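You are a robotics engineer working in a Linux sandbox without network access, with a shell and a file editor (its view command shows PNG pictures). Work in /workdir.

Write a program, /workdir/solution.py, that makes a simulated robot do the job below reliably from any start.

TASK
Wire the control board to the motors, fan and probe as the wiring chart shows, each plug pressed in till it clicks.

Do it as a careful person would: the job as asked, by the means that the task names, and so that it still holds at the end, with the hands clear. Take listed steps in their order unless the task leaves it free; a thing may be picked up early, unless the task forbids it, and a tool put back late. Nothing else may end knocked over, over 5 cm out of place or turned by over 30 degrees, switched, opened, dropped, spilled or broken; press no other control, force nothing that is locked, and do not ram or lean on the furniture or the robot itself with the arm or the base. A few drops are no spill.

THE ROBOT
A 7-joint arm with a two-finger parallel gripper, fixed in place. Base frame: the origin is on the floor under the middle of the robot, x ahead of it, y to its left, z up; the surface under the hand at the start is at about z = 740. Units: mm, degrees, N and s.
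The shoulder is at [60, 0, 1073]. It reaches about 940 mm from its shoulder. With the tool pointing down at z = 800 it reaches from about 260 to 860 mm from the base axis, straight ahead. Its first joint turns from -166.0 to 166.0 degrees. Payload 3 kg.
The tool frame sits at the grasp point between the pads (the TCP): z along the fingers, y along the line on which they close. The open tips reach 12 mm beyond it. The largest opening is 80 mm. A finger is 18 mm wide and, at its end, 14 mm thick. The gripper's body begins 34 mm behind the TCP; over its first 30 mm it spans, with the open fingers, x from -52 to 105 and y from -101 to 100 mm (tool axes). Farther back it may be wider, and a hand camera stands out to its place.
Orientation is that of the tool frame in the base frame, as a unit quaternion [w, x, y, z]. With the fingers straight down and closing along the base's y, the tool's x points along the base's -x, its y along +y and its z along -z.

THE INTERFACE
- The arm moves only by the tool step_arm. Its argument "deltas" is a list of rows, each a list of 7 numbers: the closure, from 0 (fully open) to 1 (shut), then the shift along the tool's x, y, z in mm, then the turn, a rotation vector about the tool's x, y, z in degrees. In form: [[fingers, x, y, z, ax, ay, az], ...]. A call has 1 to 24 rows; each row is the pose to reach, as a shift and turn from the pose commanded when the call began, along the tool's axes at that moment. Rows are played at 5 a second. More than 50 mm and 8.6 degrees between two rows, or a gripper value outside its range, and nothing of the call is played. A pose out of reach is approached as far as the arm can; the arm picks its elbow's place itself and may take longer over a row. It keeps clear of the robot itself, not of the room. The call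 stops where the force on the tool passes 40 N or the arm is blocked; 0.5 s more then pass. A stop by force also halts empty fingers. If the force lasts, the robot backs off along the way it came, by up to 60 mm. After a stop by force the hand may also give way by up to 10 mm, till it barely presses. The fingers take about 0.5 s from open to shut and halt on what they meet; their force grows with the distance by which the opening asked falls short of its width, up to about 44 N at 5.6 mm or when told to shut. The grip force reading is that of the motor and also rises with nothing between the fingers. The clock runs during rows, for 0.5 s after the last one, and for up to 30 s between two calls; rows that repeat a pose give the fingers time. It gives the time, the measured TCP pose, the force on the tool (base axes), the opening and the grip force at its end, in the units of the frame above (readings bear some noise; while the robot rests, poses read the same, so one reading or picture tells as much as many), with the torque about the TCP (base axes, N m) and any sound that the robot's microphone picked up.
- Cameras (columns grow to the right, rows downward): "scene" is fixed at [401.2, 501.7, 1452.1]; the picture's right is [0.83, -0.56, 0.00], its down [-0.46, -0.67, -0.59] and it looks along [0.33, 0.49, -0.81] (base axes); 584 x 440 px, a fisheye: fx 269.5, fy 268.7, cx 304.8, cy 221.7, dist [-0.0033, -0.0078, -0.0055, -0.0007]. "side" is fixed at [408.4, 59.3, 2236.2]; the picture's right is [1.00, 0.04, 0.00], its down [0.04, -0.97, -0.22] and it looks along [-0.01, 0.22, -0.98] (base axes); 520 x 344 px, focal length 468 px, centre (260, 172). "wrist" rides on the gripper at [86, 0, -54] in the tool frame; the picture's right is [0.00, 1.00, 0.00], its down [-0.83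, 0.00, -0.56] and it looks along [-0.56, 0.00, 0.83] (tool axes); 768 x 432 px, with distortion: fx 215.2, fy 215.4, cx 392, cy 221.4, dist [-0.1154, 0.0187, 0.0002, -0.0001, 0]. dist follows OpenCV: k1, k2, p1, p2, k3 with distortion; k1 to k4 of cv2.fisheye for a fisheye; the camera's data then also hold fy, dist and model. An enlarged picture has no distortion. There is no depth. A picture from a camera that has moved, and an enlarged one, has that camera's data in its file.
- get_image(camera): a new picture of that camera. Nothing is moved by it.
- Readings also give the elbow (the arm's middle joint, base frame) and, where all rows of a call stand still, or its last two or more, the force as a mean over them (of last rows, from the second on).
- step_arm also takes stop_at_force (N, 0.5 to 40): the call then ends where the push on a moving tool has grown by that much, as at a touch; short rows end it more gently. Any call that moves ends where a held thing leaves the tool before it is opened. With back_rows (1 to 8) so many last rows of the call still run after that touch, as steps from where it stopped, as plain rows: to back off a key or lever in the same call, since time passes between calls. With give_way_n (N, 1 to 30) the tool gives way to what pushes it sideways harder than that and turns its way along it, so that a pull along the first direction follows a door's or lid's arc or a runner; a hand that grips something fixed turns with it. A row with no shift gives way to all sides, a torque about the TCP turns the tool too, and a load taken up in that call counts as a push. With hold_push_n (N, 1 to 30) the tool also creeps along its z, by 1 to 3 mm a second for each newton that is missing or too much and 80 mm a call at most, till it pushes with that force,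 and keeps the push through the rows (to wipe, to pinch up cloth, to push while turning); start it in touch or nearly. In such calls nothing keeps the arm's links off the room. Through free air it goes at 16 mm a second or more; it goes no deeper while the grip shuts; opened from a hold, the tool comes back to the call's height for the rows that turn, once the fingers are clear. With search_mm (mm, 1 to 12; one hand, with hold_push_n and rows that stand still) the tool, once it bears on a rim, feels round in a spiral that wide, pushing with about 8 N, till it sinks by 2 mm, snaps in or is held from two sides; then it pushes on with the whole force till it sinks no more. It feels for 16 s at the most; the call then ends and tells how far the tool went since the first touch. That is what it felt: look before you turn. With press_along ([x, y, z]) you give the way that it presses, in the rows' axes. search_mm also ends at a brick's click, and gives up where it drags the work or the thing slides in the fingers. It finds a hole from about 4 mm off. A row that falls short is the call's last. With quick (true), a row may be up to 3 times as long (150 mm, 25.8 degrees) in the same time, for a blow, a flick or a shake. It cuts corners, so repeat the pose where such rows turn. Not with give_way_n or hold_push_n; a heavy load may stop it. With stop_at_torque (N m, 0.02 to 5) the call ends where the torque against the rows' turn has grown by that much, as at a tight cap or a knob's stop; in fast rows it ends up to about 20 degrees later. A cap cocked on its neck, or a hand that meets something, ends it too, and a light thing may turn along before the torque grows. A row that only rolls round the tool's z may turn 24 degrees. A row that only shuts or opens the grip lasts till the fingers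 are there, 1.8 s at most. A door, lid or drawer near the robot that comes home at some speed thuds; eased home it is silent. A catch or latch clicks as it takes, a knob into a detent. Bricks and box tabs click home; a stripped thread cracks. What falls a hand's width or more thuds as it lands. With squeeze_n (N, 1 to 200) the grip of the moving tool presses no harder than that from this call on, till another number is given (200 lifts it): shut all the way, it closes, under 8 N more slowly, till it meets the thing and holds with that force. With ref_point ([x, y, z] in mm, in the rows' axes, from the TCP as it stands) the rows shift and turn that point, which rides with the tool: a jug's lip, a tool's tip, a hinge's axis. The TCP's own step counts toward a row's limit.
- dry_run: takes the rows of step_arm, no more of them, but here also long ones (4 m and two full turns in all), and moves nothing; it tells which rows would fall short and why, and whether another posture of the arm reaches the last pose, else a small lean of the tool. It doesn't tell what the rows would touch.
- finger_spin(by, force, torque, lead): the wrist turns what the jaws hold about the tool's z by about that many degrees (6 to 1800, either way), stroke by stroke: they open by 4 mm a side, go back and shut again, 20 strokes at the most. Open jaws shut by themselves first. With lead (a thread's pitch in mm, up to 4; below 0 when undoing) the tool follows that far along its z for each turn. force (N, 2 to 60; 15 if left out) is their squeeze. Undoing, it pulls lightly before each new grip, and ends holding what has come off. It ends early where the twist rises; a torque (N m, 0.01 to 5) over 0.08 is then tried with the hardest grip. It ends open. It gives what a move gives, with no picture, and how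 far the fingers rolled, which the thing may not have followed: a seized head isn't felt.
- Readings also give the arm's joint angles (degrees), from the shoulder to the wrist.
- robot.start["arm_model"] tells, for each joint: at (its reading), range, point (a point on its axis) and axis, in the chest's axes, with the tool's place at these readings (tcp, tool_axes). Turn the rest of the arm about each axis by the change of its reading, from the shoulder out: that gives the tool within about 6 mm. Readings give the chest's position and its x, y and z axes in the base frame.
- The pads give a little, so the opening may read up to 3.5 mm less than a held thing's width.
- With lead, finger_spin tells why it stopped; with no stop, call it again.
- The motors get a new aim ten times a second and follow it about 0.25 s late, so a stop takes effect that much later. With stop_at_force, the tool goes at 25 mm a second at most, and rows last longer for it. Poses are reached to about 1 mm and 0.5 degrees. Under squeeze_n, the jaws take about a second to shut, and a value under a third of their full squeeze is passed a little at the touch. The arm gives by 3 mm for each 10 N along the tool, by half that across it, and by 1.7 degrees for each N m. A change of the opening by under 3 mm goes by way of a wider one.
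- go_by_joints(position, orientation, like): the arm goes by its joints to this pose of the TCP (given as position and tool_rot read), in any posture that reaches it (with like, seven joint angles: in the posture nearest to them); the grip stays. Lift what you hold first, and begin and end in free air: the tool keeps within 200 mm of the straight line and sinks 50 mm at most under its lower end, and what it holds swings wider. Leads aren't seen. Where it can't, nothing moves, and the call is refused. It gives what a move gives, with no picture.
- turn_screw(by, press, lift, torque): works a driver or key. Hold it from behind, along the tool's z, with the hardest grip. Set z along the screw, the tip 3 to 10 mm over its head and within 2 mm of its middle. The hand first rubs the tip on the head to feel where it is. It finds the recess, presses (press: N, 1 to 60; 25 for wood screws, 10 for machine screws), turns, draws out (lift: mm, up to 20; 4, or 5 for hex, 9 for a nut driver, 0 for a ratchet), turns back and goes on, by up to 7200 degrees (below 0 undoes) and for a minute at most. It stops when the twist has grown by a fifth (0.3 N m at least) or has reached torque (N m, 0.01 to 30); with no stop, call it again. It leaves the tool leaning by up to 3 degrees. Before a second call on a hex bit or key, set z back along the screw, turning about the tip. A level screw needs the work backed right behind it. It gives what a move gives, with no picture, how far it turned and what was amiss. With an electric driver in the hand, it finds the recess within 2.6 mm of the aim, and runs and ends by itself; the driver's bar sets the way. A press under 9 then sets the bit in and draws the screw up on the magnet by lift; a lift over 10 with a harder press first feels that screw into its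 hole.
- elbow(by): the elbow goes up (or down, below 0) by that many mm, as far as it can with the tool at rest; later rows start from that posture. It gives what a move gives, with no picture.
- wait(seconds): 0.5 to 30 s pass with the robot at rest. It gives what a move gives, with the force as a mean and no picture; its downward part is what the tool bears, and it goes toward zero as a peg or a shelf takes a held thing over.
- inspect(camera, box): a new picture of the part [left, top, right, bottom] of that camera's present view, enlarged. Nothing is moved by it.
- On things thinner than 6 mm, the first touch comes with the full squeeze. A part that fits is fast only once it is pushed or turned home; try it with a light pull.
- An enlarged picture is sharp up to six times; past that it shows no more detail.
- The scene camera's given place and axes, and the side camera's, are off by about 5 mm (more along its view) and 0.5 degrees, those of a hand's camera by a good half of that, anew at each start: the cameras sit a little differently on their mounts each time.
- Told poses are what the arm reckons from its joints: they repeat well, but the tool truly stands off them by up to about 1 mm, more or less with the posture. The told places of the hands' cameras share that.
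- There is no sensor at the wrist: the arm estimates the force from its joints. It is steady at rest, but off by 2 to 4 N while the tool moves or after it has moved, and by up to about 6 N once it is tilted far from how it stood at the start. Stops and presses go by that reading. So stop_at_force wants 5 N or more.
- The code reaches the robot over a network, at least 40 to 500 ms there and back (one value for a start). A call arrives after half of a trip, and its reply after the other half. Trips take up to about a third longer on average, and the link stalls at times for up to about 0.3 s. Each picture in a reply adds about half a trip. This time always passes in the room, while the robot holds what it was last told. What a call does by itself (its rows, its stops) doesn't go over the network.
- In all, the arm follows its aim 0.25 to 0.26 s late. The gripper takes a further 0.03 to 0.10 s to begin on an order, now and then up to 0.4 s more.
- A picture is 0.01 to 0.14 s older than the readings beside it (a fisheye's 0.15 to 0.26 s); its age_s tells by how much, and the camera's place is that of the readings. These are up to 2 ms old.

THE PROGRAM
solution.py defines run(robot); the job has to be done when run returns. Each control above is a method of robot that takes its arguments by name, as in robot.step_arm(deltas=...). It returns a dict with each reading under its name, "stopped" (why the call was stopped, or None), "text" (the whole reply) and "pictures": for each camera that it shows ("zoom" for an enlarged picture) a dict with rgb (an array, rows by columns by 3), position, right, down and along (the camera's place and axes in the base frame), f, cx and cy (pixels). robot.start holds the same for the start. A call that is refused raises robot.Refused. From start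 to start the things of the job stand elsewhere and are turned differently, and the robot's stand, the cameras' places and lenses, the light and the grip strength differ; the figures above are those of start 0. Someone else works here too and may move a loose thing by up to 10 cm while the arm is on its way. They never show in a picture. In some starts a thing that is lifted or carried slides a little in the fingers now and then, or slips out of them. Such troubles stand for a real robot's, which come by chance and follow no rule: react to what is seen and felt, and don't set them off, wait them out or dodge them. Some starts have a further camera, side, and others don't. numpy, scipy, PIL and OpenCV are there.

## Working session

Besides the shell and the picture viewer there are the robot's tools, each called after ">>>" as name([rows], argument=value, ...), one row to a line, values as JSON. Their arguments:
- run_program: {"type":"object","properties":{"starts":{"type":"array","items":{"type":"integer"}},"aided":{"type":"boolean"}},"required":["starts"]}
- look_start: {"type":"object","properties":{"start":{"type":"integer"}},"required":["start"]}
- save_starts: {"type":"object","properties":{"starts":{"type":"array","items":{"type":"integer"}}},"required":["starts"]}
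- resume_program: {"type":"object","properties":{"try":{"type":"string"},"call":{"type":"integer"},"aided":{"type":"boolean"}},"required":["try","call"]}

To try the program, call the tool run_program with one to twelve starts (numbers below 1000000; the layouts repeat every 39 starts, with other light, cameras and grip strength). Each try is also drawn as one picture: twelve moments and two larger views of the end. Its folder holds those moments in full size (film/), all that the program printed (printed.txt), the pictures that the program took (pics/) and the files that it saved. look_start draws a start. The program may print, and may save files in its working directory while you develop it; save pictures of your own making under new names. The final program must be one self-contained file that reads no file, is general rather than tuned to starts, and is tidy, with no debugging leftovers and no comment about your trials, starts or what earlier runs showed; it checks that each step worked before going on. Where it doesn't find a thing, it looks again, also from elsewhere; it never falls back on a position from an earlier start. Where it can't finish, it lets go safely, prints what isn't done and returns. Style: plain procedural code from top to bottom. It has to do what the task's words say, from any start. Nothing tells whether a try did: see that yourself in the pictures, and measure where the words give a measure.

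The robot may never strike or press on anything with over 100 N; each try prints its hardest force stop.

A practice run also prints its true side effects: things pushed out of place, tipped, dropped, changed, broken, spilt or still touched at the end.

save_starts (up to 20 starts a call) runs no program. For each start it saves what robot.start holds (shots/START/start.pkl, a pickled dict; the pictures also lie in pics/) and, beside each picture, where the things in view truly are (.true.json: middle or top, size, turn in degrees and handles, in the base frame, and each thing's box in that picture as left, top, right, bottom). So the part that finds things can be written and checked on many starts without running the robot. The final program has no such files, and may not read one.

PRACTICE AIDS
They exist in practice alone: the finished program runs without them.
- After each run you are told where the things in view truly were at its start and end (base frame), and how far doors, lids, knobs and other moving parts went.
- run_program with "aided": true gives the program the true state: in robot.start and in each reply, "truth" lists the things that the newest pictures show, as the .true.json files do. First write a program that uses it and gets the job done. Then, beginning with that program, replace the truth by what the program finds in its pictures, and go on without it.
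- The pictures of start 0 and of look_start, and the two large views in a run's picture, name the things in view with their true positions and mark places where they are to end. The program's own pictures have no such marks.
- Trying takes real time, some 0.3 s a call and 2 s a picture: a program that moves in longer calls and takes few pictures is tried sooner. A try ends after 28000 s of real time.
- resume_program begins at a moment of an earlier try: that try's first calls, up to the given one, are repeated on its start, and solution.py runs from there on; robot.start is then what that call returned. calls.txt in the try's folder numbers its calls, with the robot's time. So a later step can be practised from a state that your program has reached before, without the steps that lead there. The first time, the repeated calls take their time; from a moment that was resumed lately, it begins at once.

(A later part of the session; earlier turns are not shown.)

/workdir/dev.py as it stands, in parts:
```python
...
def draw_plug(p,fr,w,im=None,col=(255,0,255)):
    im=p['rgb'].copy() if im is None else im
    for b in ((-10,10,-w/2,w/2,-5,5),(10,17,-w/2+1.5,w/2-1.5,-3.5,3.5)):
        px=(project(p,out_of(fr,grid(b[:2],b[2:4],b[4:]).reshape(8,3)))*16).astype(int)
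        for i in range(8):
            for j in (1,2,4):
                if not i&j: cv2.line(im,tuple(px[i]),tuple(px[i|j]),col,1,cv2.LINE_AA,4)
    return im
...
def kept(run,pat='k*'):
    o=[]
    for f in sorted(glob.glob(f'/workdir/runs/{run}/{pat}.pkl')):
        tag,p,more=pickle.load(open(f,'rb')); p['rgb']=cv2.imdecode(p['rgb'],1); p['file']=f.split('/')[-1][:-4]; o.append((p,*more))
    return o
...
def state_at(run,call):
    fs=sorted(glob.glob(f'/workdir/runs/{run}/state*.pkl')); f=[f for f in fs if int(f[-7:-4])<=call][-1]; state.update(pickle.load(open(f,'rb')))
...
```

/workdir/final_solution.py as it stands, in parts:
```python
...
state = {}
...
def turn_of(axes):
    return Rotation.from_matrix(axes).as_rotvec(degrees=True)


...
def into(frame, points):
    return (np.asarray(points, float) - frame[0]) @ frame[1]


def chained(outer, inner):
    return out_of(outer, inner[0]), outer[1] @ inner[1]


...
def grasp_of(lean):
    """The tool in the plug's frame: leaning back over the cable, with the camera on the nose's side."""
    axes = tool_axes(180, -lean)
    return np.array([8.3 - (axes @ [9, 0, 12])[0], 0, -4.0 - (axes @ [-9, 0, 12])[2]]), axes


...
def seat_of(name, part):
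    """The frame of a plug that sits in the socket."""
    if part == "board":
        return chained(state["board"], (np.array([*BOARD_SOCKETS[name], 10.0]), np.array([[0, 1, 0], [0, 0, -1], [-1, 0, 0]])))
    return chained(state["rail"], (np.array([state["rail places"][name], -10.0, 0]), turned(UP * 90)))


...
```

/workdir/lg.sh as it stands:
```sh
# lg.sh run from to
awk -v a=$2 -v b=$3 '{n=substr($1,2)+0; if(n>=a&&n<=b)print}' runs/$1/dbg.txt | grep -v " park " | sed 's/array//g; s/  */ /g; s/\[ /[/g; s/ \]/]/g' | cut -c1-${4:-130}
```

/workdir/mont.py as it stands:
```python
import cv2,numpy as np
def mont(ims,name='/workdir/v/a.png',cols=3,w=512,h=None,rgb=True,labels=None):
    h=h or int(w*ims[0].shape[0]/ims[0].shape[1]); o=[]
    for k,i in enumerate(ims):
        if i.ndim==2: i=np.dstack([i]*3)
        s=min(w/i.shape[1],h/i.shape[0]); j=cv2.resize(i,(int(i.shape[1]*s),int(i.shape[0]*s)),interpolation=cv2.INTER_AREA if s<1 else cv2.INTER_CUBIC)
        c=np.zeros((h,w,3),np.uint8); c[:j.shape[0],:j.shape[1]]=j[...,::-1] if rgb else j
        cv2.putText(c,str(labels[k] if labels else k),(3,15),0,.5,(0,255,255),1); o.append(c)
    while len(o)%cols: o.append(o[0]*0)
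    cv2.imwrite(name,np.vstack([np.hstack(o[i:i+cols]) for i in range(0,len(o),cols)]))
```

```bash
cd /workdir && sh lg.sh 058_start458 252 277 330; sh lg.sh 058_start458 350 359 330; grep -n "STOP" runs/058_start461/dbg.txt | grep -v "the push" | cut -c1-300; python - <<'EOF'
from dev import *
K=kept('058_start461','k*check')[-4:]+kept('058_start458','k*check')[-2:]
mont([k[0]['rgb'] for k in K],cols=2,w=860,labels=[k[0]['file'] for k in K])
EOF
```

```text
[252 383.5] . [-257.7 -63.5 15.4] F [0.1 0. 0.8] w 14.2 [45 55 25 94 39 42 57]
[253 383.5] near Y 0.08 [0.3 0.3 -0.5] [0. 0.7 0.4]
[254 385.3] . [-235. -37.4 74.8] F [0. -1.5 -2.6] w 14.2 [43 49 24 93 38 48 60]
[254 385.3] plan 11.99 5 6
[255 387.0] . [-190.5 -40.7 84.7] F [-1.1 -0.6 -1.1] w 14.2 [42 54 25 78 11 72 47]
[256 388.6] . [-147.2 -43.4 94.4] F [0.3 1. -1.2] w 14.2 [38 59 38 71 -21 87 30]
[257 390.4] . [-103.2 -45.8 89.] F [1.2 -0.3 -0.7] w 14.2 [21 46 45 103 -39 53 39]
[258 391.7] . [-102.6 -46.6 87.9] F [0. 0.5 -1.1] w 14.2 [9 59 61 102 -57 63 48]
[259 393.2] . [-59.3 -49.6 82.2] F [1.1 0.8 -0.7] w 14.2 [-3 56 61 118 -91 42 69]
[260 395.2] . [-15.4 -51.9 77.] F [0.8 0.8 0.1] w 14.2 [-13 59 62 125 -139 41 101]
[261 396.2] . [-14.8 -53. 57.2] F [2. 0.3 0.4] w 14.2 [-12 62 60 124 -143 42 103]
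[262 397.4] . [-15. -24.6 58.6] F [0.9 -1.2 -0.6] w 14.2 [-9 64 59 119 -140 39 99]
[263 397.4] near X 0.18 [0.4 -0.7 0.2] [0. -0. 0.]
[263 397.4] near Z 0.42 [0. 0.3 0.] [0. -0. 0.]
[263 397.4] LINE -0.51
[264 398.9] . [-15.7 -10.9 57.] F [-0.8 -3.7 3.5] w 14.2 [-7 64 59 116 -139 39 98]
[265 398.9] near Y 0.07 [0.1 0.2 -2.] [0. 1. -0.]
[266 400.0] . [-15.8 -9.9 56.8] F [-1.9 -4.5 9.] w 14.2 [-7 64 59 116 -138 39 97]
[267 416.8] . [-9.4 -20.3 50.9] F [2. 0.4 9.4] w 14.2 [-10 65 58 118 -147 38 99] EXTRA {'the tool went since the first touch': [-2.6, -11.7, -6.3]}
[267 416.8] PRESS Y board [-6.1 5.7 10.] 7 
[268 417.7] . [-10.7 -21.2 54.] F [2.1 -0.7 -0.5] w 14.2 [-10 65 59 118 -146 38 98]
[269 417.7] near Y 0.1 [0.1 0.1 -2.3] [0. 1. -0.1]
[270 419.0] . [-13.9 -10.8 55.7] F [0.6 -6.5 3.4] w 14.2 [-8 65 59 116 -139 39 98]
[271 421.7] . [-16.7 -11.4 56.8] F [-0.9 -0.9 5.1] w 14.2 [-8 65 59 116 -140 40 98] STOP stopped in row 10: the force on the tool changed by as much as was asked; the commanded pose now lies on the row's line, as far along as the tool got EXTRA {'stopped in row 10': "the force on the tool changed by as much as was asked; the com
[271 421.7] PRESS Y board [-12. -1.5 1.1] 7 
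[272 422.5] . [-16.4 -10.8 56.6] F [-1.9 -1.9 5.5] w 14.2 [-8 65 59 116 -139 39 98]
[273 422.5] near Y 0.07 [0.1 0.2 -1.9] [0. 0.9 0.]
[274 423.5] . [-15.7 -10.4 56.6] F [-3.5 -1.3 10.7] w 14.2 [-8 65 59 116 -139 39 98]
[275 440.6] . [-15. -19.1 51.3] F [0.6 -0.8 1.1] w 14.2 [-9 65 59 118 -146 41 101] STOP stopped in row 6: it sank and bears again, or is held from two sides; the commanded pose is now the measured one EXTRA {'the tool went since the first touch': [-5.8, -6.7, -5.5], 'stopped in row 6': 'it sank and bears again, or is held from t
[275 440.6] PRESS Y board [-6.5 0.1 8.8] 7 
[276 441.6] . [-15. -18.7 55.8] F [2.7 -0.3 -1.2] w 14.2 [-9 64 59 118 -145 40 101]
[276 441.6] TROUBLE the plug did not click
[350 551.0] . [-63.2 -46.5 82.5] F [0.7 0.9 -0.3] w 14.2 [1 52 57 117 -87 38 69]
[351 553.0] . [-15.1 -52.7 76.5] F [2.4 0.9 -0.7] w 14.2 [-13 59 62 126 -139 41 101]
[352 554.0] . [-14.8 -52.4 57.9] F [2.5 0.2 0.5] w 14.2 [-12 61 60 124 -142 41 102]
[353 555.2] . [-15.4 -24.6 58.] F [1.3 -0.5 -0.7] w 14.2 [-9 63 59 119 -140 40 99]
[354 555.2] near X 0.37 [0.1 -1.2 0.] [-0. 0. 0.1]
[354 555.2] near Z 0.38 [0.4 0.1 -0.] [0. 0. 0.]
[354 555.2] LINE -0.8
[355 556.7] . [-14.8 -10.4 56.5] F [0.3 -0.3 0.3] w 14.2 [-7 64 59 116 -139 39 98]
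[356 556.7] near Y 0.1 [0.1 -0.2 -2.] [-0. 1. -0.7]
[357 557.8] . [-15.3 -11.1 55.3] F [2.4 0.2 -0.1] w 14.2 [-8 65 59 116 -140 39 98]
[358 561.6] . [-15.3 -10.4 45.] F [3.2 0.8 1.3] w 14.2 [-7 66 58 116 -144 39 101] STOP stopped in row 6: it sank and bears again, or is held from two sides; the commanded pose is now the measured one EXTRA {'the tool went since the first touch': [-0.7, -0.3, -5.6], 'heard': 'snap', 'stopped in row 6': 'it sank and bears again, o
[358 561.6] PRESS Y board [-0.2 0.1 -0.2] 8 snap
[359 562.6] . [-15.5 -10.4 44.9] F [3. 0.5 0.7] w 14.8 [-7 66 58 116 -144 40 101]
95:[71 144.4]    . [-36.5 106.3  47.6] F [-1.2 -2.5  0.2] w 14.4 [  37   46    6  104  -26    8 -159] STOP stopped in row 6: it sank and bears again, or is held from two sides; the commanded pose is now the measured one EXTRA {'the tool went since the first touch': [4.4, 4.0, 0.6], 'heard': 'snap', 
99:[74 149.7]    . [-36.4 106.6  47.7] F [-0.5 -1.2  0.6] w 14.4 [  37   46    7  104  -26    9 -159] STOP stopped in row 7: the force on the tool changed by as much as was asked; the commanded pose now lies on the row's line, as far along as the tool got EXTRA {'stopped in row 7': "the force on the
132:[102 213.8]    . [-120.6   60.8   40.2] F [-0.3 -0.5  1.4] w 2.5 [61 44 -9 98 10 38 92] STOP stopped in row 7: the force on the tool passed its limit at 40 N (the readings are from after the stop); the commanded pose is now the measured one EXTRA {'stops so far': '1, the hardest at 40 N', 'stopp
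256:[210 433.6]    . [-45.4 -12.   43.1] F [0.2 0.8 2.9] w 14.4 [ -23   67   61  126 -150   39   98] STOP stopped in row 6: it sank and bears again, or is held from two sides; the commanded pose is now the measured one EXTRA {'the tool went since the first touch': [0.7, -0.1, -6.0], 'heard': 'snap',
260:[213 439.0]    . [-45.3 -12.1  43.1] F [0.  1.2 2.6] w 14.4 [ -23   68   61  126 -151   39   98] STOP stopped in row 8: the force on the tool changed by as much as was asked; the commanded pose now lies on the row's line, as far along as the tool got EXTRA {'stops so far': '1, the hardest at 40 
298:[243 500.9]    . [-108.2  106.8   47.5] F [-2.8 -2.5  1.4] w 14.4 [  45   46    5  102  -28   10 -150] STOP stopped in row 6: it sank and bears again, or is held from two sides; the commanded pose is now the measured one EXTRA {'the tool went since the first touch': [4.4, 4.1, 0.4], 'heard': 'sn
302:[246 506.2]    . [-108.2  107.1   47.5] F [-0.9 -1.5  1. ] w 14.4 [  44   46    5  102  -28   10 -151] STOP stopped in row 7: the force on the tool changed by as much as was asked; the commanded pose now lies on the row's line, as far along as the tool got EXTRA {'stops so far': '1, the hardest 
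341:[277 565.2]    . [-15.2 -10.9  44.2] F [0.  0.9 4.6] w 14.4 [ -26   66   60  125 -150   36   96] STOP stopped in row 6: it sank and bears again, or is held from two sides; the commanded pose is now the measured one EXTRA {'the tool went since the first touch': [-0.6, -0.4, -5.7], 'heard': 'snap'
345:[280 570.5]    . [-15.1 -11.   44.2] F [0.2 1.8 2.8] w 14.4 [ -26   67   60  125 -151   36   96] STOP stopped in row 8: the force on the tool changed by as much as was asked; the commanded pose now lies on the row's line, as far along as the tool got EXTRA {'stops so far': '1, the hardest at 40 
347:[281 574.1]    . [-15.  -25.   45.8] F [-1.   0.3  1.1] w 1.4 [ -29   68   62  128 -151   38   94] STOP stopped in row 13: the held thing left the tool; the commanded pose is now the measured one EXTRA {'stops so far': '1, the hardest at 40 N', 'stopped in row 13': 'the held thing left the tool;
422:[340 693.5]    . [ 36.  106.   45.9] F [-0.4 -1.7  0.6] w 14.4 [  27   47   11  104  -23    8 -169] STOP stopped in row 6: it sank and bears again, or is held from two sides; the commanded pose is now the measured one EXTRA {'the tool went since the first touch': [3.8, 4.0, 0.8], 'heard': 'snap'
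426:[343 698.7]    . [ 36.1 106.2  46.1] F [-0.8 -0.3  0.9] w 14.4 [  27   47   11  103  -23   10 -169] STOP stopped in row 7: the force on the tool changed by as much as was asked; the commanded pose now lies on the row's line, as far along as the tool got EXTRA {'stops so far': '1, the hardest at 
461:[371 757.0]    . [45.5 -9.5 44.8] F [0.9 0.7 0.4] w 14.4 [  88   47  -45  122  146   31 -122] STOP stopped in row 6: it sank and bears again, or is held from two sides; the commanded pose is now the measured one EXTRA {'the tool went since the first touch': [1.1, 1.2, -5.1], 'heard': 'snap', 'st
465:[374 762.8]    . [45.5 -9.6 44.5] F [1.2 0.9 1.7] w 14.4 [  88   47  -46  122  146   32 -122] STOP stopped in row 9: the force on the tool changed by as much as was asked; the commanded pose now lies on the row's line, as far along as the tool got EXTRA {'stops so far': '1, the hardest at 40 N',
502:[403 820.6]    . [107.6 105.5  46.8] F [ 0.4 -1.5  0.4] w 14.4 [  13   50   20  100  -35   11 -169] STOP stopped in row 6: it sank and bears again, or is held from two sides; the commanded pose is now the measured one EXTRA {'the tool went since the first touch': [4.2, 3.9, 0.4], 'heard': 'snap'
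506:[406 825.7]    . [107.7 105.6  46.9] F [-0.6 -0.8  2.1] w 14.4 [  12   50   20  100  -35   12 -169] STOP stopped in row 7: the force on the tool changed by as much as was asked; the commanded pose now lies on the row's line, as far along as the tool got EXTRA {'stops so far': '1, the hardest at 
544:[435 881.8]    . [ 14.9 -11.9  43.9] F [0.5 1.9 4.1] w 14.4 [  95   49  -48  123  151   32 -120] STOP stopped in row 6: it sank and bears again, or is held from two sides; the commanded pose is now the measured one EXTRA {'the tool went since the first touch': [0.1, -0.8, -5.7], 'heard': 'snap',
548:[438 887.3]    . [ 14.9 -12.1  43.9] F [1.1 1.9 3.1] w 14.4 [  95   50  -48  124  152   32 -121] STOP stopped in row 8: the force on the tool changed by as much as was asked; the commanded pose now lies on the row's line, as far along as the tool got EXTRA {'stops so far': '1, the hardest at 40 
550:[439 890.7]    . [ 15.1 -25.6  45.6] F [-0.6  1.3  2.2] w 0.0 [  96   48  -49  126  152   32 -122] STOP stopped in row 13: the held thing left the tool; the commanded pose is now the measured one EXTRA {'stops so far': '1, the hardest at 40 N', 'stopped in row 13': 'the held thing left the tool;
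591:[472 959.3]    . [180.1 106.   46.7] F [-0.3  0.5  1.3] w 12.2 [   1   55   28   95  -39   17 -175] STOP stopped in row 6: it sank and bears again, or is held from two sides; the commanded pose is now the measured one EXTRA {'the tool went since the first touch': [4.0, 4.1, 0.0], 'heard': 'snap'
595:[475 964.3]    . [180.1 106.2  46.8] F [-1.  -0.1  4.3] w 12.2 [   1   55   28   94  -39   17 -175] STOP stopped in row 6: the force on the tool changed by as much as was asked; the commanded pose now lies on the row's line, as far along as the tool got EXTRA {'stops so far': '1, the hardest at 
630:[503 1023.0]    . [ 57.9 -52.1  43.4] F [-0.7  0.6  3.3] w 12.2 [  90   44  -48  130  150   36 -128] STOP stopped in row 6: it sank and bears again, or is held from two sides; the commanded pose is now the measured one EXTRA {'the tool went since the first touch': [-0.9, -0.2, -6.0], 'heard': 's
634:[506 1028.1]    . [ 57.9 -52.1  43.4] F [0.3 0.9 2.7] w 12.2 [  90   44  -48  130  150   36 -128] STOP stopped in row 7: the force on the tool changed by as much as was asked; the commanded pose now lies on the row's line, as far along as the tool got EXTRA {'stops so far': '1, the hardest at 40
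675:[538 1092.5]    . [-179.8  104.4   48. ] F [-0.2 -0.5 -0.1] w 10.4 [  52   47    3  100  -32   12 -141] STOP stopped in row 6: it sank and bears again, or is held from two sides; the commanded pose is now the measured one EXTRA {'the tool went since the first touch': [4.1, 3.8, 0.2], 'heard': 's
679:[541 1097.7]    . [-179.9  104.5   48.1] F [-0.5 -0.7  1.1] w 10.4 [  52   47    4  100  -32   12 -141] STOP stopped in row 6: the force on the tool changed by as much as was asked; the commanded pose now lies on the row's line, as far along as the tool got EXTRA {'stops so far': '1, the hardest
716:[570 1153.4]    . [-58.2 -51.7  44.8] F [-0.3  0.3  4.8] w 10.4 [ -28   68   63  134 -153   44   98] STOP stopped in row 6: it sank and bears again, or is held from two sides; the commanded pose is now the measured one EXTRA {'the tool went since the first touch': [-0.5, -0.5, -5.8], 'heard': 's
720:[573 1158.7]    . [-58.2 -51.8  44.7] F [0.8 2.2 2.1] w 10.4 [ -28   68   63  134 -154   44   98] STOP stopped in row 8: the force on the tool changed by as much as was asked; the commanded pose now lies on the row's line, as far along as the tool got EXTRA {'stops so far': '1, the hardest at 40
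```

View /workdir/v/a.png

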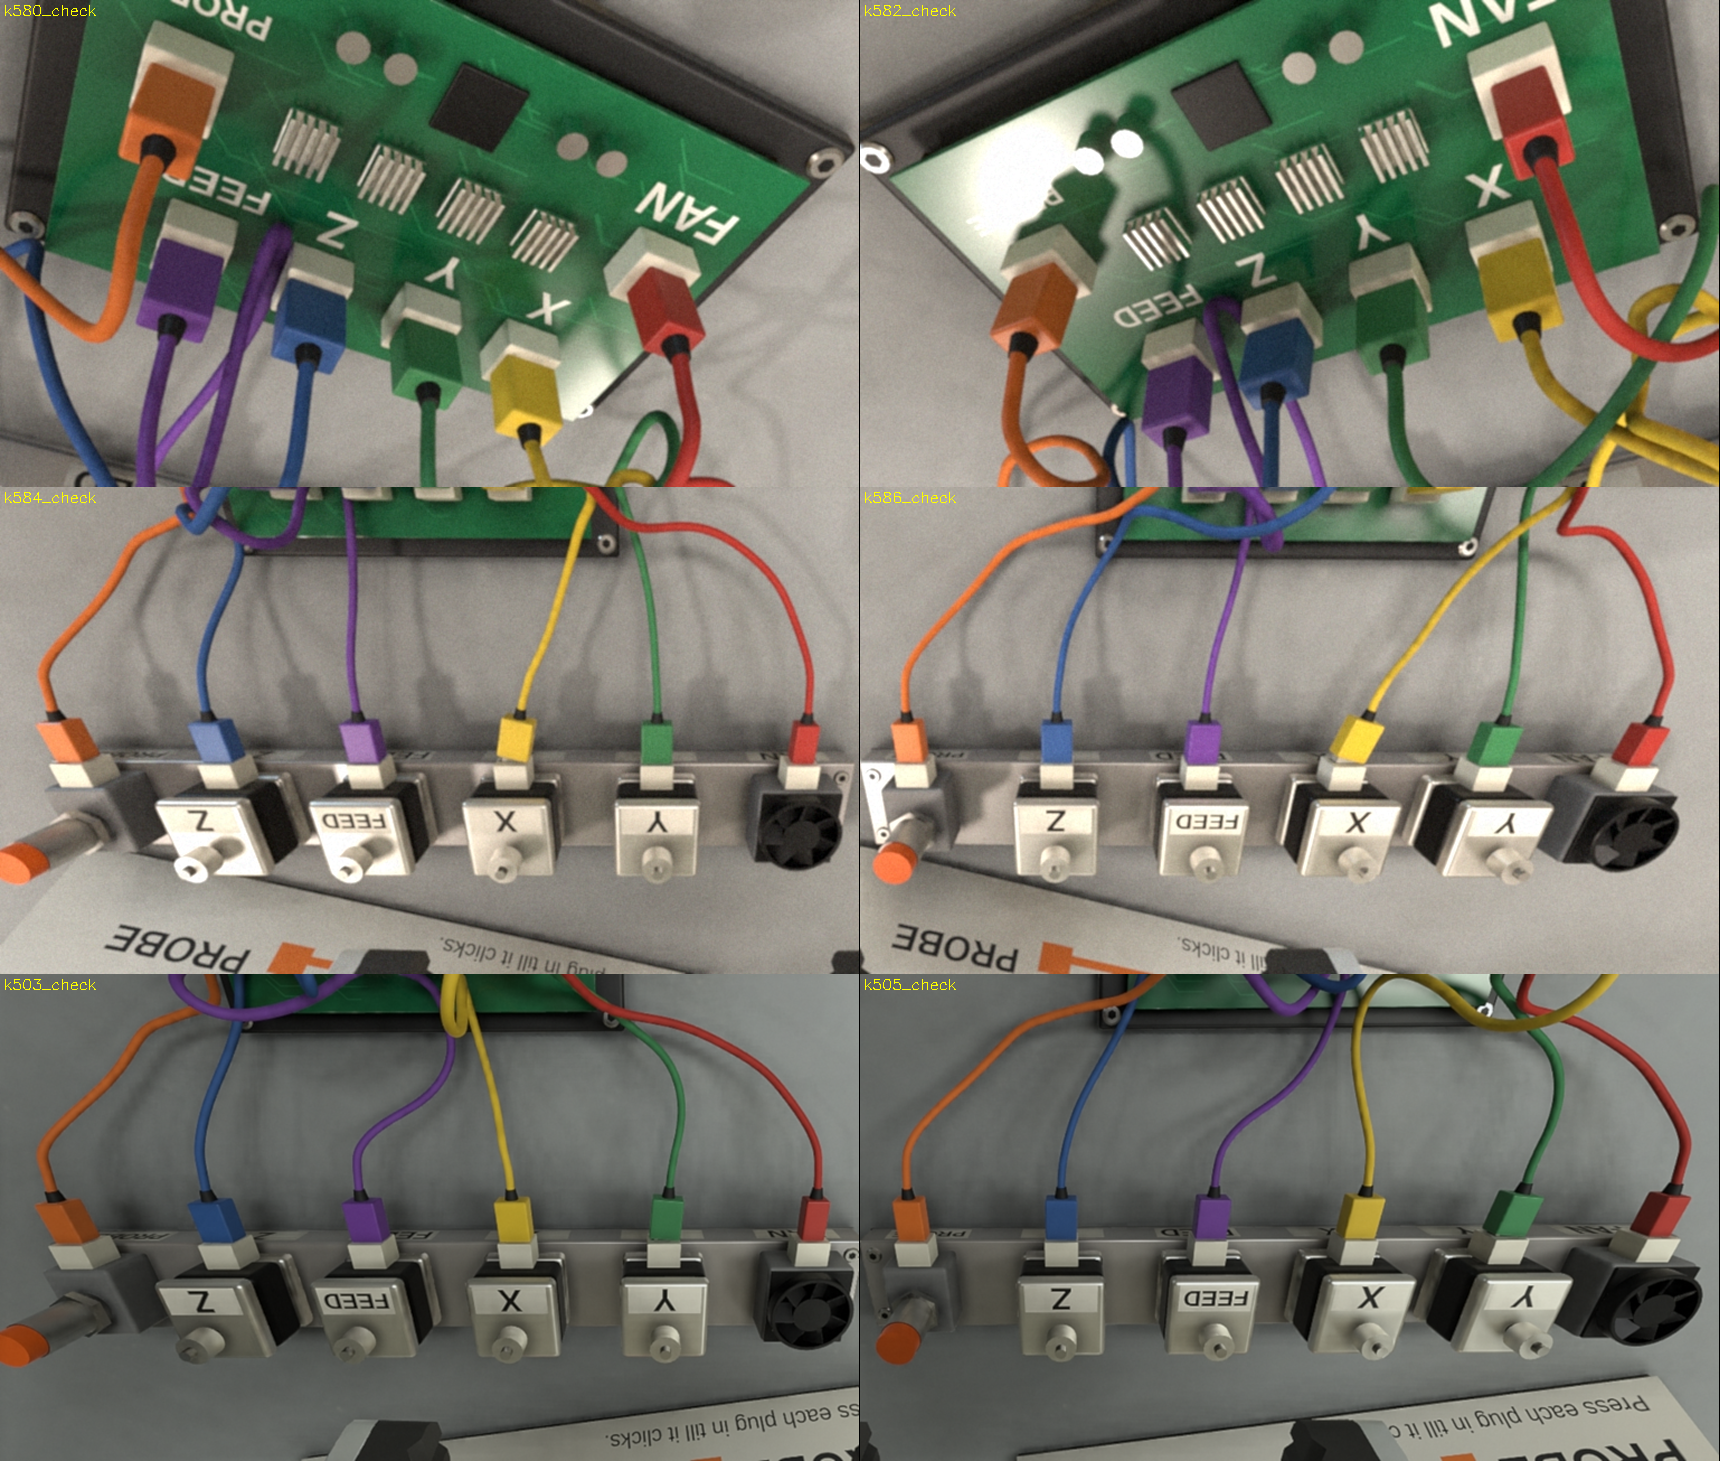

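```bash
cd /workdir && ls runs/058_start458 | grep -E "^s|k2[5-9]|k35" | tr '\n' ' '; python - <<'EOF'
from dev import *
K=kept('058_start458','k263*')+kept('058_start458','k265*')+kept('058_start458','k269*')+kept('058_start458','k354*')+kept('058_start458','k28*check')
mont([k[0]['rgb'] for k in K],cols=2,w=860,labels=[k[0]['file'] for k in K])
EOF
```

```text
k253_hold.pkl k263_line.pkl k265_hold.pkl k269_hold.pkl k273_hold.pkl k289_check.pkl k291_check.pkl k293_check.pkl k295_check.pkl k354_line.pkl k356_hold.pkl s276_trouble.jpg s277_trouble.jpg solution.py state019.pkl state049.pkl state082.pkl state112.pkl state147.pkl state179.pkl state212.pkl state242.pkl state287.pkl state318.pkl state369.pkl state399.pkl state431.pkl state463.pkl state496.pkl 
```

View /workdir/v/a.png

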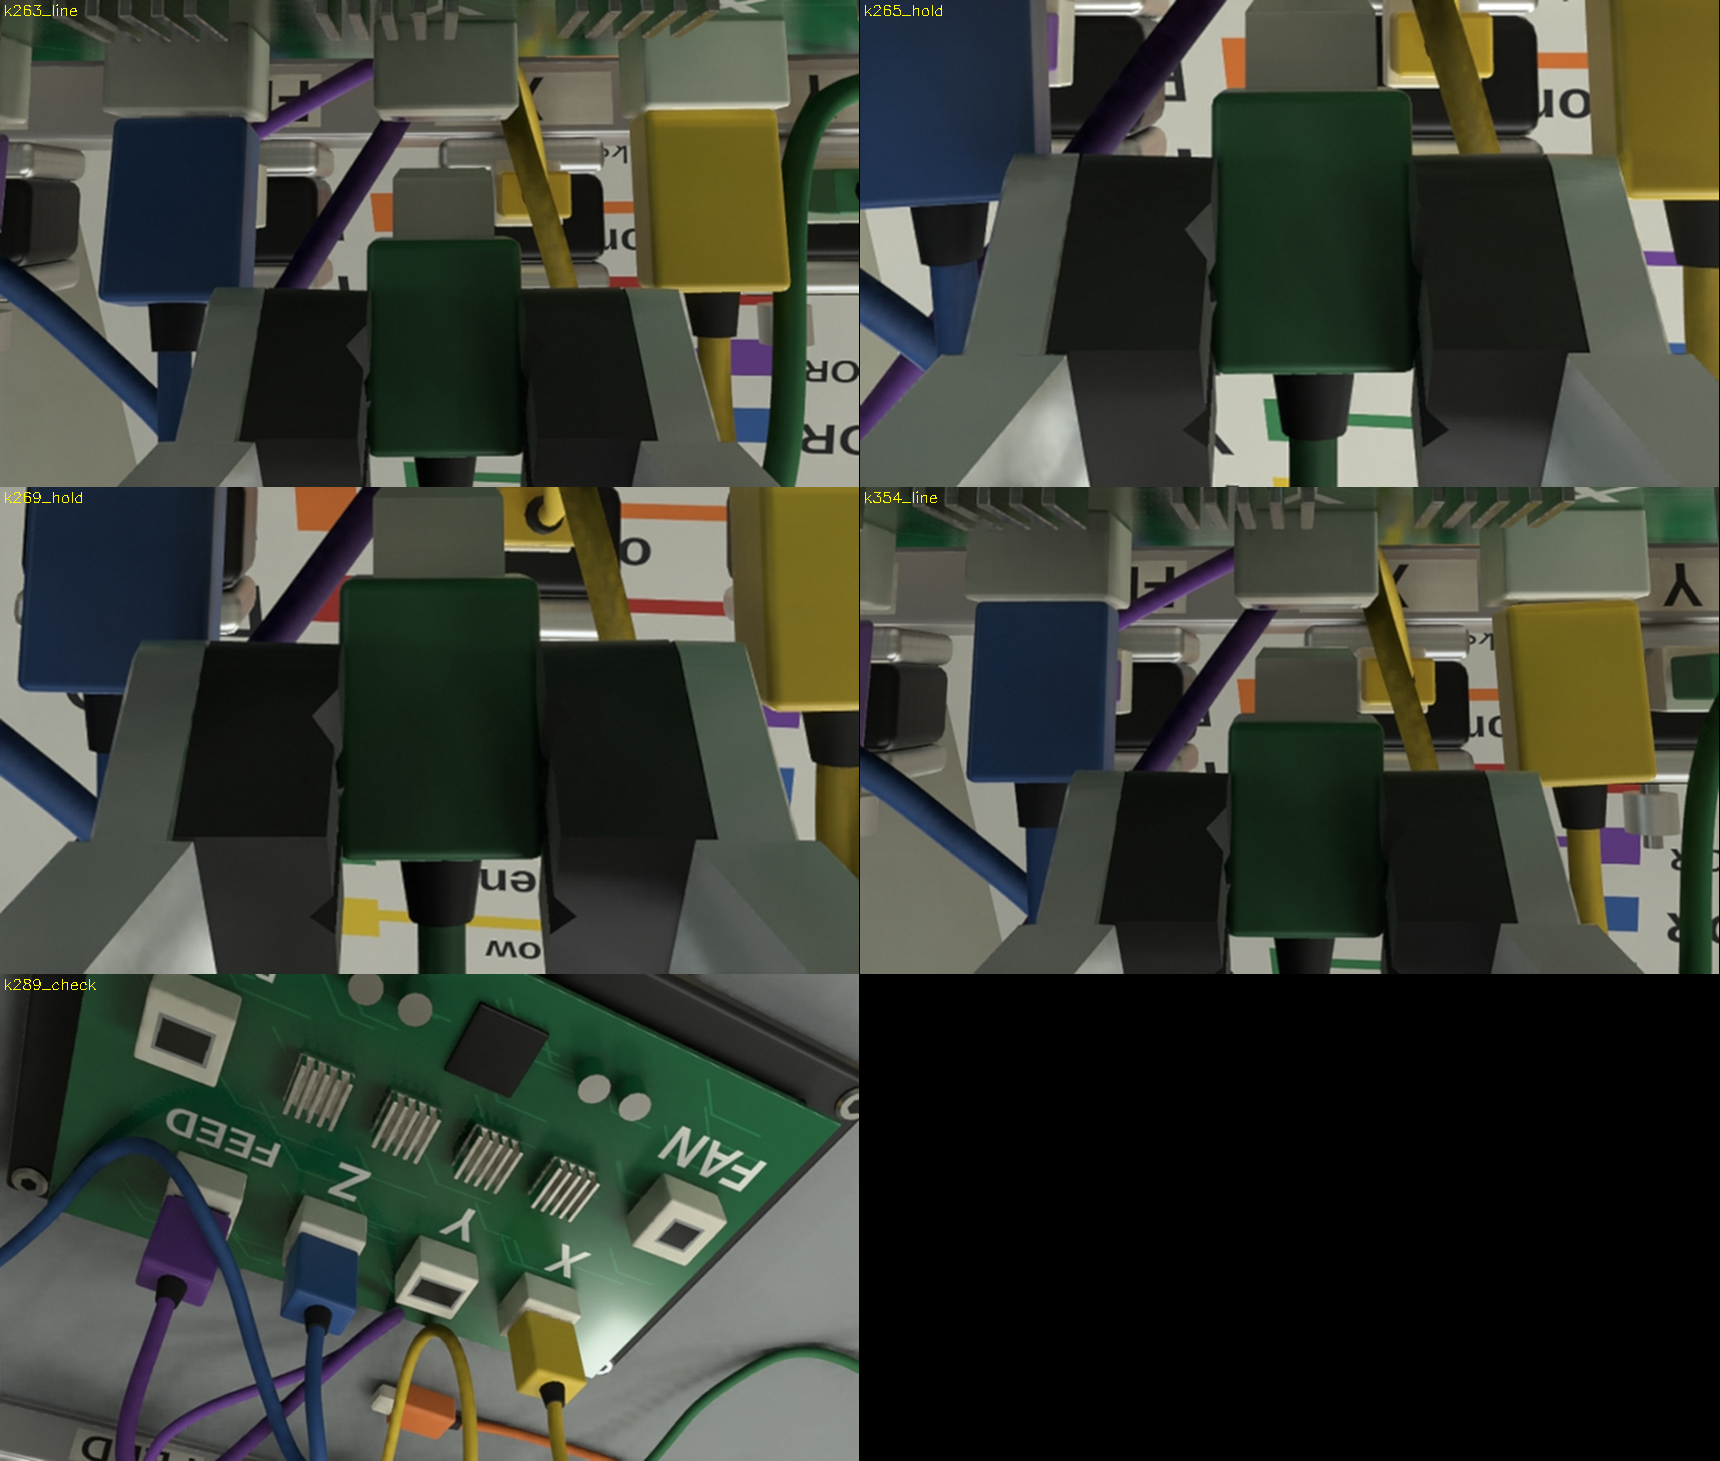

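```bash
cd /workdir && python - <<'EOF'
from dev import *
state_at('058_start458',260)
K=kept('058_start458','k263*')+kept('058_start458','k265*')+kept('058_start458','k273*')+kept('058_start458','k356*')
ims=[]
for k in K:
    p=k[0]; im=p['rgb'].copy()
    for n in 'XZY': im=draw_plug(p,seat_of(n,'board'),15,im)
    ims.append(im); print(p['file'],into(state['board'],p['tool'][0]),turn_of(chained(seat_of('Y','board'),grasp_of(45))[1].T@p['tool'][1]), p['rgb'].shape)
ims+=[cv2.imread('runs/058_start458/s277_trouble.jpg')[...,::-1]]
mont(ims,cols=2,w=860,labels=[k[0]['file'] for k in K]+['t'])
EOF
```

```text
k263_line [-15.02 -24.64  30.64] [-0.38 -0.17 -0.23] (435, 768, 3)
k265_hold [-15.67 -10.85  29.04] [ 0.36  0.02 -0.21] (435, 768, 3)
k273_hold [-16.45 -10.78  28.64] [ 0.05 -0.14 -0.13] (435, 768, 3)
k356_hold [-14.82 -10.43  28.54] [ 0.17  0.02 -0.02] (435, 768, 3)
```

View /workdir/v/a.png

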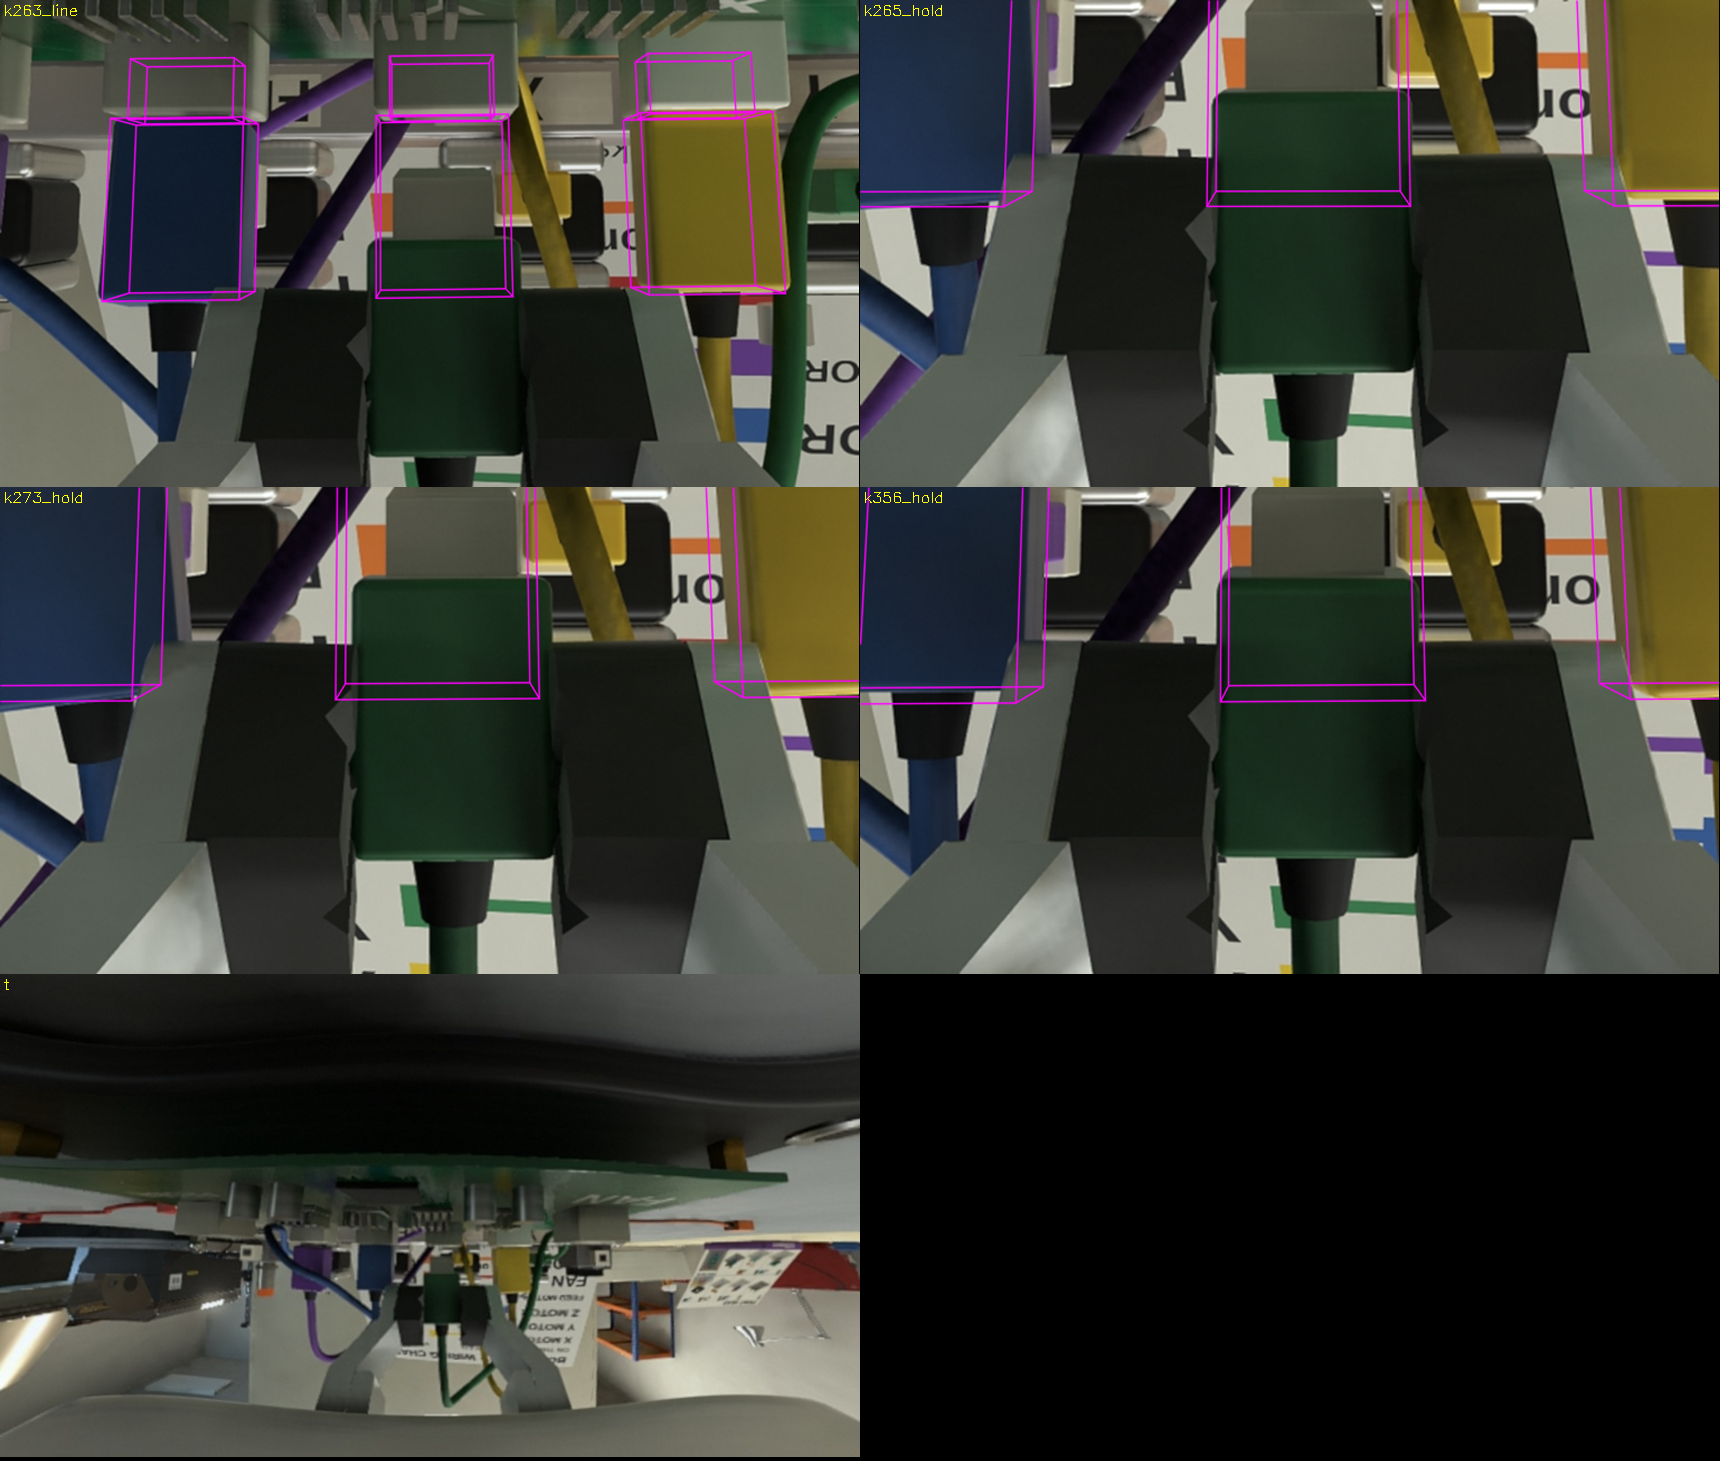

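```bash
cd /workdir && cat > t64.py <<'EOF'
import glob,re,numpy as np
num=lambda s:[float(x) for x in re.findall(r'-?\d+\.?\d*',s)]
for f in sorted(glob.glob('runs/0[345]*/dbg.txt')):
    L=open(f).read().split('\n')
    for i,l in enumerate(L):
        if ' LINE ' in l and 'near X' in L[i-2] and 'near Z' in L[i-1]:
            j=next((j for j in range(i,min(i+12,len(L))) if 'PRESS' in L[j]),None)
            if not j: continue
            mv=[re.search(r'\. (\[.*?\]) F (\[.*?\])',x) for x in L[i-3:j]]; mv=[(num(m[1]),num(m[2])) for m in mv if m]
            if len(mv)!=4: continue
            t=[num(x)[1] for x in L[j-2:j]]
            ax,az=num(L[i-2].split('near')[1])[2],num(L[i-1].split('near')[1])[2]
            print(f[5:17],'X %.1f Z %.1f L %.1f'%(ax,az,num(l)[-1]),'x',[round(m[0][0]+15,1) for m in mv],'Fz',mv[1][1][2],mv[2][1][2],'dz %.1f'%(mv[2][0][2]-mv[1][0][2]),'t %.0f'%(t[1]-t[0]),'ok' if 'snap' in L[j] else 'FAIL')
EOF
python t64.py | tail -75
```

```text
032_start156 X 0.3 Z 1.5 L 1.0 x [0.0, 0.3, 0.9, 0.5] Fz 0.2 -0.8 dz -1.8 t 4 ok
040_start170 X -0.4 Z 1.2 L 0.6 x [-0.4, 0.5, -0.3, 0.0] Fz 2.0 9.3 dz -0.9 t 8 ok
040_start279 X 0.5 Z 0.7 L 0.5 x [0.0, 0.5, -0.1, 0.4] Fz -3.3 -1.6 dz -0.7 t 4 ok
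041_start169 X -1.1 Z 0.6 L 0.5 x [-0.2, 1.2, -0.4, -0.2] Fz 0.5 -0.4 dz -1.7 t 4 ok
041_start242 X -0.6 Z 0.2 L 0.1 x [0.0, -0.1, -0.3, 0.4] Fz 2.3 6.9 dz -0.2 t 4 ok
041_start254 X -1.8 Z -0.4 L -0.7 x [0.6, -0.1, -0.1, -0.7] Fz 0.1 0.7 dz -0.8 t 4 ok
041_start270 X -0.5 Z 0.3 L 0.1 x [-0.5, 0.5, 0.6, -0.1] Fz -0.7 -0.2 dz -1.7 t 4 ok
041_start272 X 1.5 Z 2.9 L 1.6 x [-0.1, 1.0, 0.5, 1.2] Fz -1.2 -1.7 dz -2.2 t 4 ok
041_start276 X -0.5 Z 0.4 L -0.1 x [-0.8, 0.2, 0.4, 0.2] Fz -1.9 0.2 dz -2.7 t 4 ok
041_start284 X -0.7 Z 0.4 L 0.1 x [-0.3, 0.4, 0.5, 0.3] Fz 0.9 1.2 dz -1.8 t 4 ok
049_start409 X -1.3 Z 1.6 L 0.9 x [-0.5, 0.8, 0.8, 0.1] Fz 0.7 1.5 dz -1.0 t 4 ok
049_start409 X -1.2 Z 1.3 L 0.8 x [0.5, -0.2, 1.1, -0.2] Fz 0.3 1.2 dz -1.0 t 4 ok
049_start421 X -0.3 Z 0.9 L 1.1 x [0.4, 0.2, 1.4, 0.3] Fz 1.0 0.3 dz 1.4 t 5 ok
049_start428 X -0.2 Z 2.6 L 0.8 x [0.1, 0.4, 0.0, 0.0] Fz 0.9 1.1 dz -2.3 t 4 ok
050_start397 X 0.0 Z -0.4 L 0.1 x [0.4, 0.4, -0.4, 3.6] Fz 4.5 10.8 dz -0.5 t 17 FAIL
050_start403 X -0.0 Z 1.0 L 0.5 x [0.4, 0.1, -0.2, 0.5] Fz -0.3 0.3 dz -2.0 t 9 ok
050_start428 X -0.2 Z 1.8 L 0.8 x [0.4, -0.5, 0.7, -0.2] Fz 0.0 0.3 dz -1.7 t 4 ok
051_start403 X -0.7 Z 0.3 L 0.8 x [-0.6, 0.9, 0.1, 0.9] Fz -0.5 0.5 dz -2.4 t 8 ok
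052_start433 X 0.0 Z 0.3 L 0.3 x [0.2, -0.5, 0.4, 0.2] Fz 0.8 -2.0 dz -2.9 t 4 ok
052_start436 X 0.3 Z 0.9 L 0.1 x [-0.4, -0.1, 0.6, -0.3] Fz -0.1 0.5 dz -1.1 t 4 ok
052_start442 X -0.6 Z 0.2 L -0.2 x [0.8, -0.3, 0.5, -0.7] Fz -1.0 -0.2 dz -0.9 t 4 ok
053_start428 X 0.3 Z 2.2 L 0.8 x [0.9, 0.1, 0.9, 0.3] Fz 1.9 2.1 dz -3.0 t 4 ok
053_start442 X -0.3 Z 1.2 L 0.2 x [0.2, 0.6, -0.1, 0.4] Fz 0.7 0.0 dz -2.0 t 8 ok
054_start428 X -0.2 Z 2.1 L 0.7 x [0.0, -0.4, 0.7, 0.0] Fz 1.6 1.6 dz -2.0 t 4 ok
058_start458 X -0.7 Z 0.3 L -0.5 x [0.0, -0.7, -0.8, 5.6] Fz 3.5 9.0 dz -0.2 t 17 FAIL
058_start458 X -1.2 Z 0.1 L -0.8 x [-0.4, 0.2, -0.3, -0.3] Fz 0.3 -0.1 dz -1.2 t 4 ok
```

```bash
cd /workdir && sh lg.sh 058_start461 91 108 100 | grep -v plan; sh lg.sh 058_start461 162 178 100| grep -v plan; grep -E "LAY |PICK" runs/058_start461/dbg.txt | head -8 | sed 's/array//g'; python - <<'EOF'
from dev import *
import re
ims=[];lab=[]
run='058_start461'
for c in [int(m) for m in re.findall(r'\[(\d+) [\d.]+\] PICK',open(f'runs/{run}/dbg.txt').read())][:6]:
    ims.append(cv2.imread(f'runs/{run}/m{c:03d}.jpg')[40:400,100:700]); lab.append(str(c))
mont(ims,cols=3,w=600,rgb=False,labels=lab)
EOF
```

```text
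[91 178.1] SHIFT X [-108.3 31.5 13.6] 41.0 23.0
[92 183.5] . [0.4 57.6 338.3] F [-0.3 -0.4 -1.] w 79.6 [27 45 31 52 -19 111 6]
[93 189.3] . [-107.9 31.9 103.9] F [1.1 -0.5 1.] w 79.6 [20 39 35 106 -31 44 -194]
[94 191.2] . [-108. 31.9 103.9] F [1. -0.6 1.2] w 23.4 [20 39 35 106 -31 44 -194]
[95 193.0] . [-109.1 31.4 29.3] F [1.8 -0.2 1.2] w 23.4 [23 47 30 104 -36 39 -191]
[96 194.8] . [-107.9 31.7 13.9] F [1.2 -1. 0.1] w 23.4 [24 49 30 103 -37 38 -191]
[97 196.4] . [-107.8 31.6 13.7] F [1.1 -0.5 0.] w 2.5 [24 49 30 103 -37 38 -191]
[97 196.4] LAYDOWN X
[98 198.1] . [-103. 36.3 61.7] F [0.6 -1.1 -0.8] w 2.5 [22 44 32 104 -33 41 -194]
[98 198.1] SHIFT to [np.int64(67)]
[99 199.9] . [-103.3 36.3 61.7] F [0.2 -0.6 -0.5] w 2.5 [34 40 18 105 -19 38 -202]
[100 208.5] . [-100.7 57. 95.4] F [-0.1 -1.4 -0.6] w 2.5 [65 38 -15 101 14 42 112]
[101 210.4] . [-110.1 65.9 91.1] F [0.8 -0.5 0.7] w 2.5 [61 39 -10 99 10 43 92]
[102 213.8] . [-120.6 60.8 40.2] F [-0.3 -0.5 1.4] w 2.5 [61 44 -9 98 10 38 92] STOP stopped in row 
[103 215.8] . [-120.5 61.3 40.2] F [0.7 -0.4 0.7] w 12.6 [61 44 -9 99 10 37 92] EXTRA {'stops so far
[104 217.7] . [-120.5 60.5 79.9] F [1.3 0.3 -1.1] w 12.6 [62 40 -10 100 9 40 93] EXTRA {'stops so fa
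[105 219.3] . [-120.7 60.8 80.1] F [1. 0.4 -0.5] w 39.6 [62 40 -10 100 9 40 93] EXTRA {'stops so far
[106 220.7] . [-120. 61.7 110.7] F [1. -0.5 -1.4] w 39.6 [62 37 -10 100 8 43 93] EXTRA {'stops so fa
[107 222.5] . [-120.7 61.9 219.8] F [0.6 -0.5 -0.7] w 39.6 [52 27 -4 99 27 56 79] EXTRA {'stops so f
[108 224.2] . [-120.5 62. 220.] F [0.2 -0.7 -1.] w 79.6 [52 27 -4 99 27 56 79] EXTRA {'stops so far'
[108 224.2] STATE
[162 324.5] SHIFT X [-105.9 29.7 30.8] -149.68 13.0
[163 330.5] . [-106.3 30.2 121.2] F [2. 0.1 0.9] w 79.9 [52 30 0 108 0 41 -24] EXTRA {'stops so far'
[164 332.3] . [-106. 30.1 121.1] F [2. -0.1 0.5] w 13.0 [52 30 0 108 0 41 -24] EXTRA {'stops so far'
[165 334.1] . [-104.8 30. 46.6] F [2.2 0.7 1.5] w 13.0 [52 39 0 107 0 34 -23] EXTRA {'stops so far':
[166 336.0] . [-106.8 29.1 30.8] F [0.3 0.9 2.5] w 13.0 [52 41 0 107 0 32 -23] EXTRA {'stops so far'
[167 337.5] . [-106.7 29. 30.9] F [0.4 0.7 2.2] w 2.5 [52 41 0 107 0 32 -23] EXTRA {'stops so far': 
[167 337.5] LAYDOWN X
[168 339.4] . [-106.7 29.5 80.3] F [1.4 0.5 -0.8] w 2.5 [52 35 0 108 0 37 -23] EXTRA {'stops so far'
[168 339.4] SHIFT to [np.int64(67), np.int64(79)]
[169 343.2] . [-120. 52.4 110.1] F [0.5 -0.4 -1.3] w 2.5 [34 37 21 102 -18 44 72] EXTRA {'stops so f
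[170 350.6] . [-139.1 72.1 93.8] F [0.4 0.4 0.7] w 2.5 [20 50 42 94 -41 53 -191] EXTRA {'stops so fa
[171 354.6] . [-152.5 68.2 25.2] F [1.2 -4.2 8.3] w 2.2 [24 57 38 92 -45 47 -188] EXTRA {'stops so f
[172 356.7] . [-152.7 68.2 25.2] F [0.4 0.2 0.3] w 13.3 [24 57 38 92 -45 47 -188] EXTRA {'stops so f
[173 358.5] . [-153.4 66.9 62.1] F [0.4 0. -0.5] w 13.3 [22 53 40 94 -43 50 -189] EXTRA {'stops so f
[174 360.0] . [-153.6 66.8 62.] F [0.5 0. -0.2] w 40.3 [22 53 40 94 -43 50 -189] EXTRA {'stops so fa
[175 361.7] . [-152.6 69. 95.1] F [0.5 -1.2 -1.8] w 40.3 [20 50 42 94 -41 52 -190] EXTRA {'stops so 
[176 363.7] . [-151.9 68.4 219.9] F [1.5 0.1 -0.1] w 40.3 [-4 47 66 107 -47 42 -187] EXTRA {'stops s
[177 365.3] . [-152.1 68.4 219.7] F [1.5 -0.1 0.2] w 79.9 [-4 47 66 107 -47 42 -187] EXTRA {'stops s
[177 365.3] STATE
[178 370.7] . [17.4 -49.8 150.6] F [1.6 0.8 -0.8] w 79.9 [-18 24 54 135 -28 20 -13] EXTRA {'stops so
[21 39.8] PICK X rail [(([382.8,  30. ]), -62), (([138.5, -77.3]), 108)] 0
[52 103.5] PICK X rail [(([382.9,  30.2]), -62), (([139.5, -76.9]), 109)] 8
[61 121.6] LAY 76 [-233.3   26.5  -23.3]
[82 163.4] PICK X board [(([-232. ,   62.1]), 71)] 0
[119 243.3] PICK X board [(([-40.1, 100.2]), -39), (([-114.9,   58.9]), 74)] 0
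[153 309.5] PICK X board [(([-39.7, 105.8]), -32), (([-111.2,   56. ]), 80)] 0
[188 385.0] PICK X board [(([-135.5,  111. ]), -22), (([-166.2,   55.2]), 142)] 1
[222 453.1] PICK Y rail [(([-356.5,   -4.5]), 71), (([-104.2, -104.6]), -114)] 8
```

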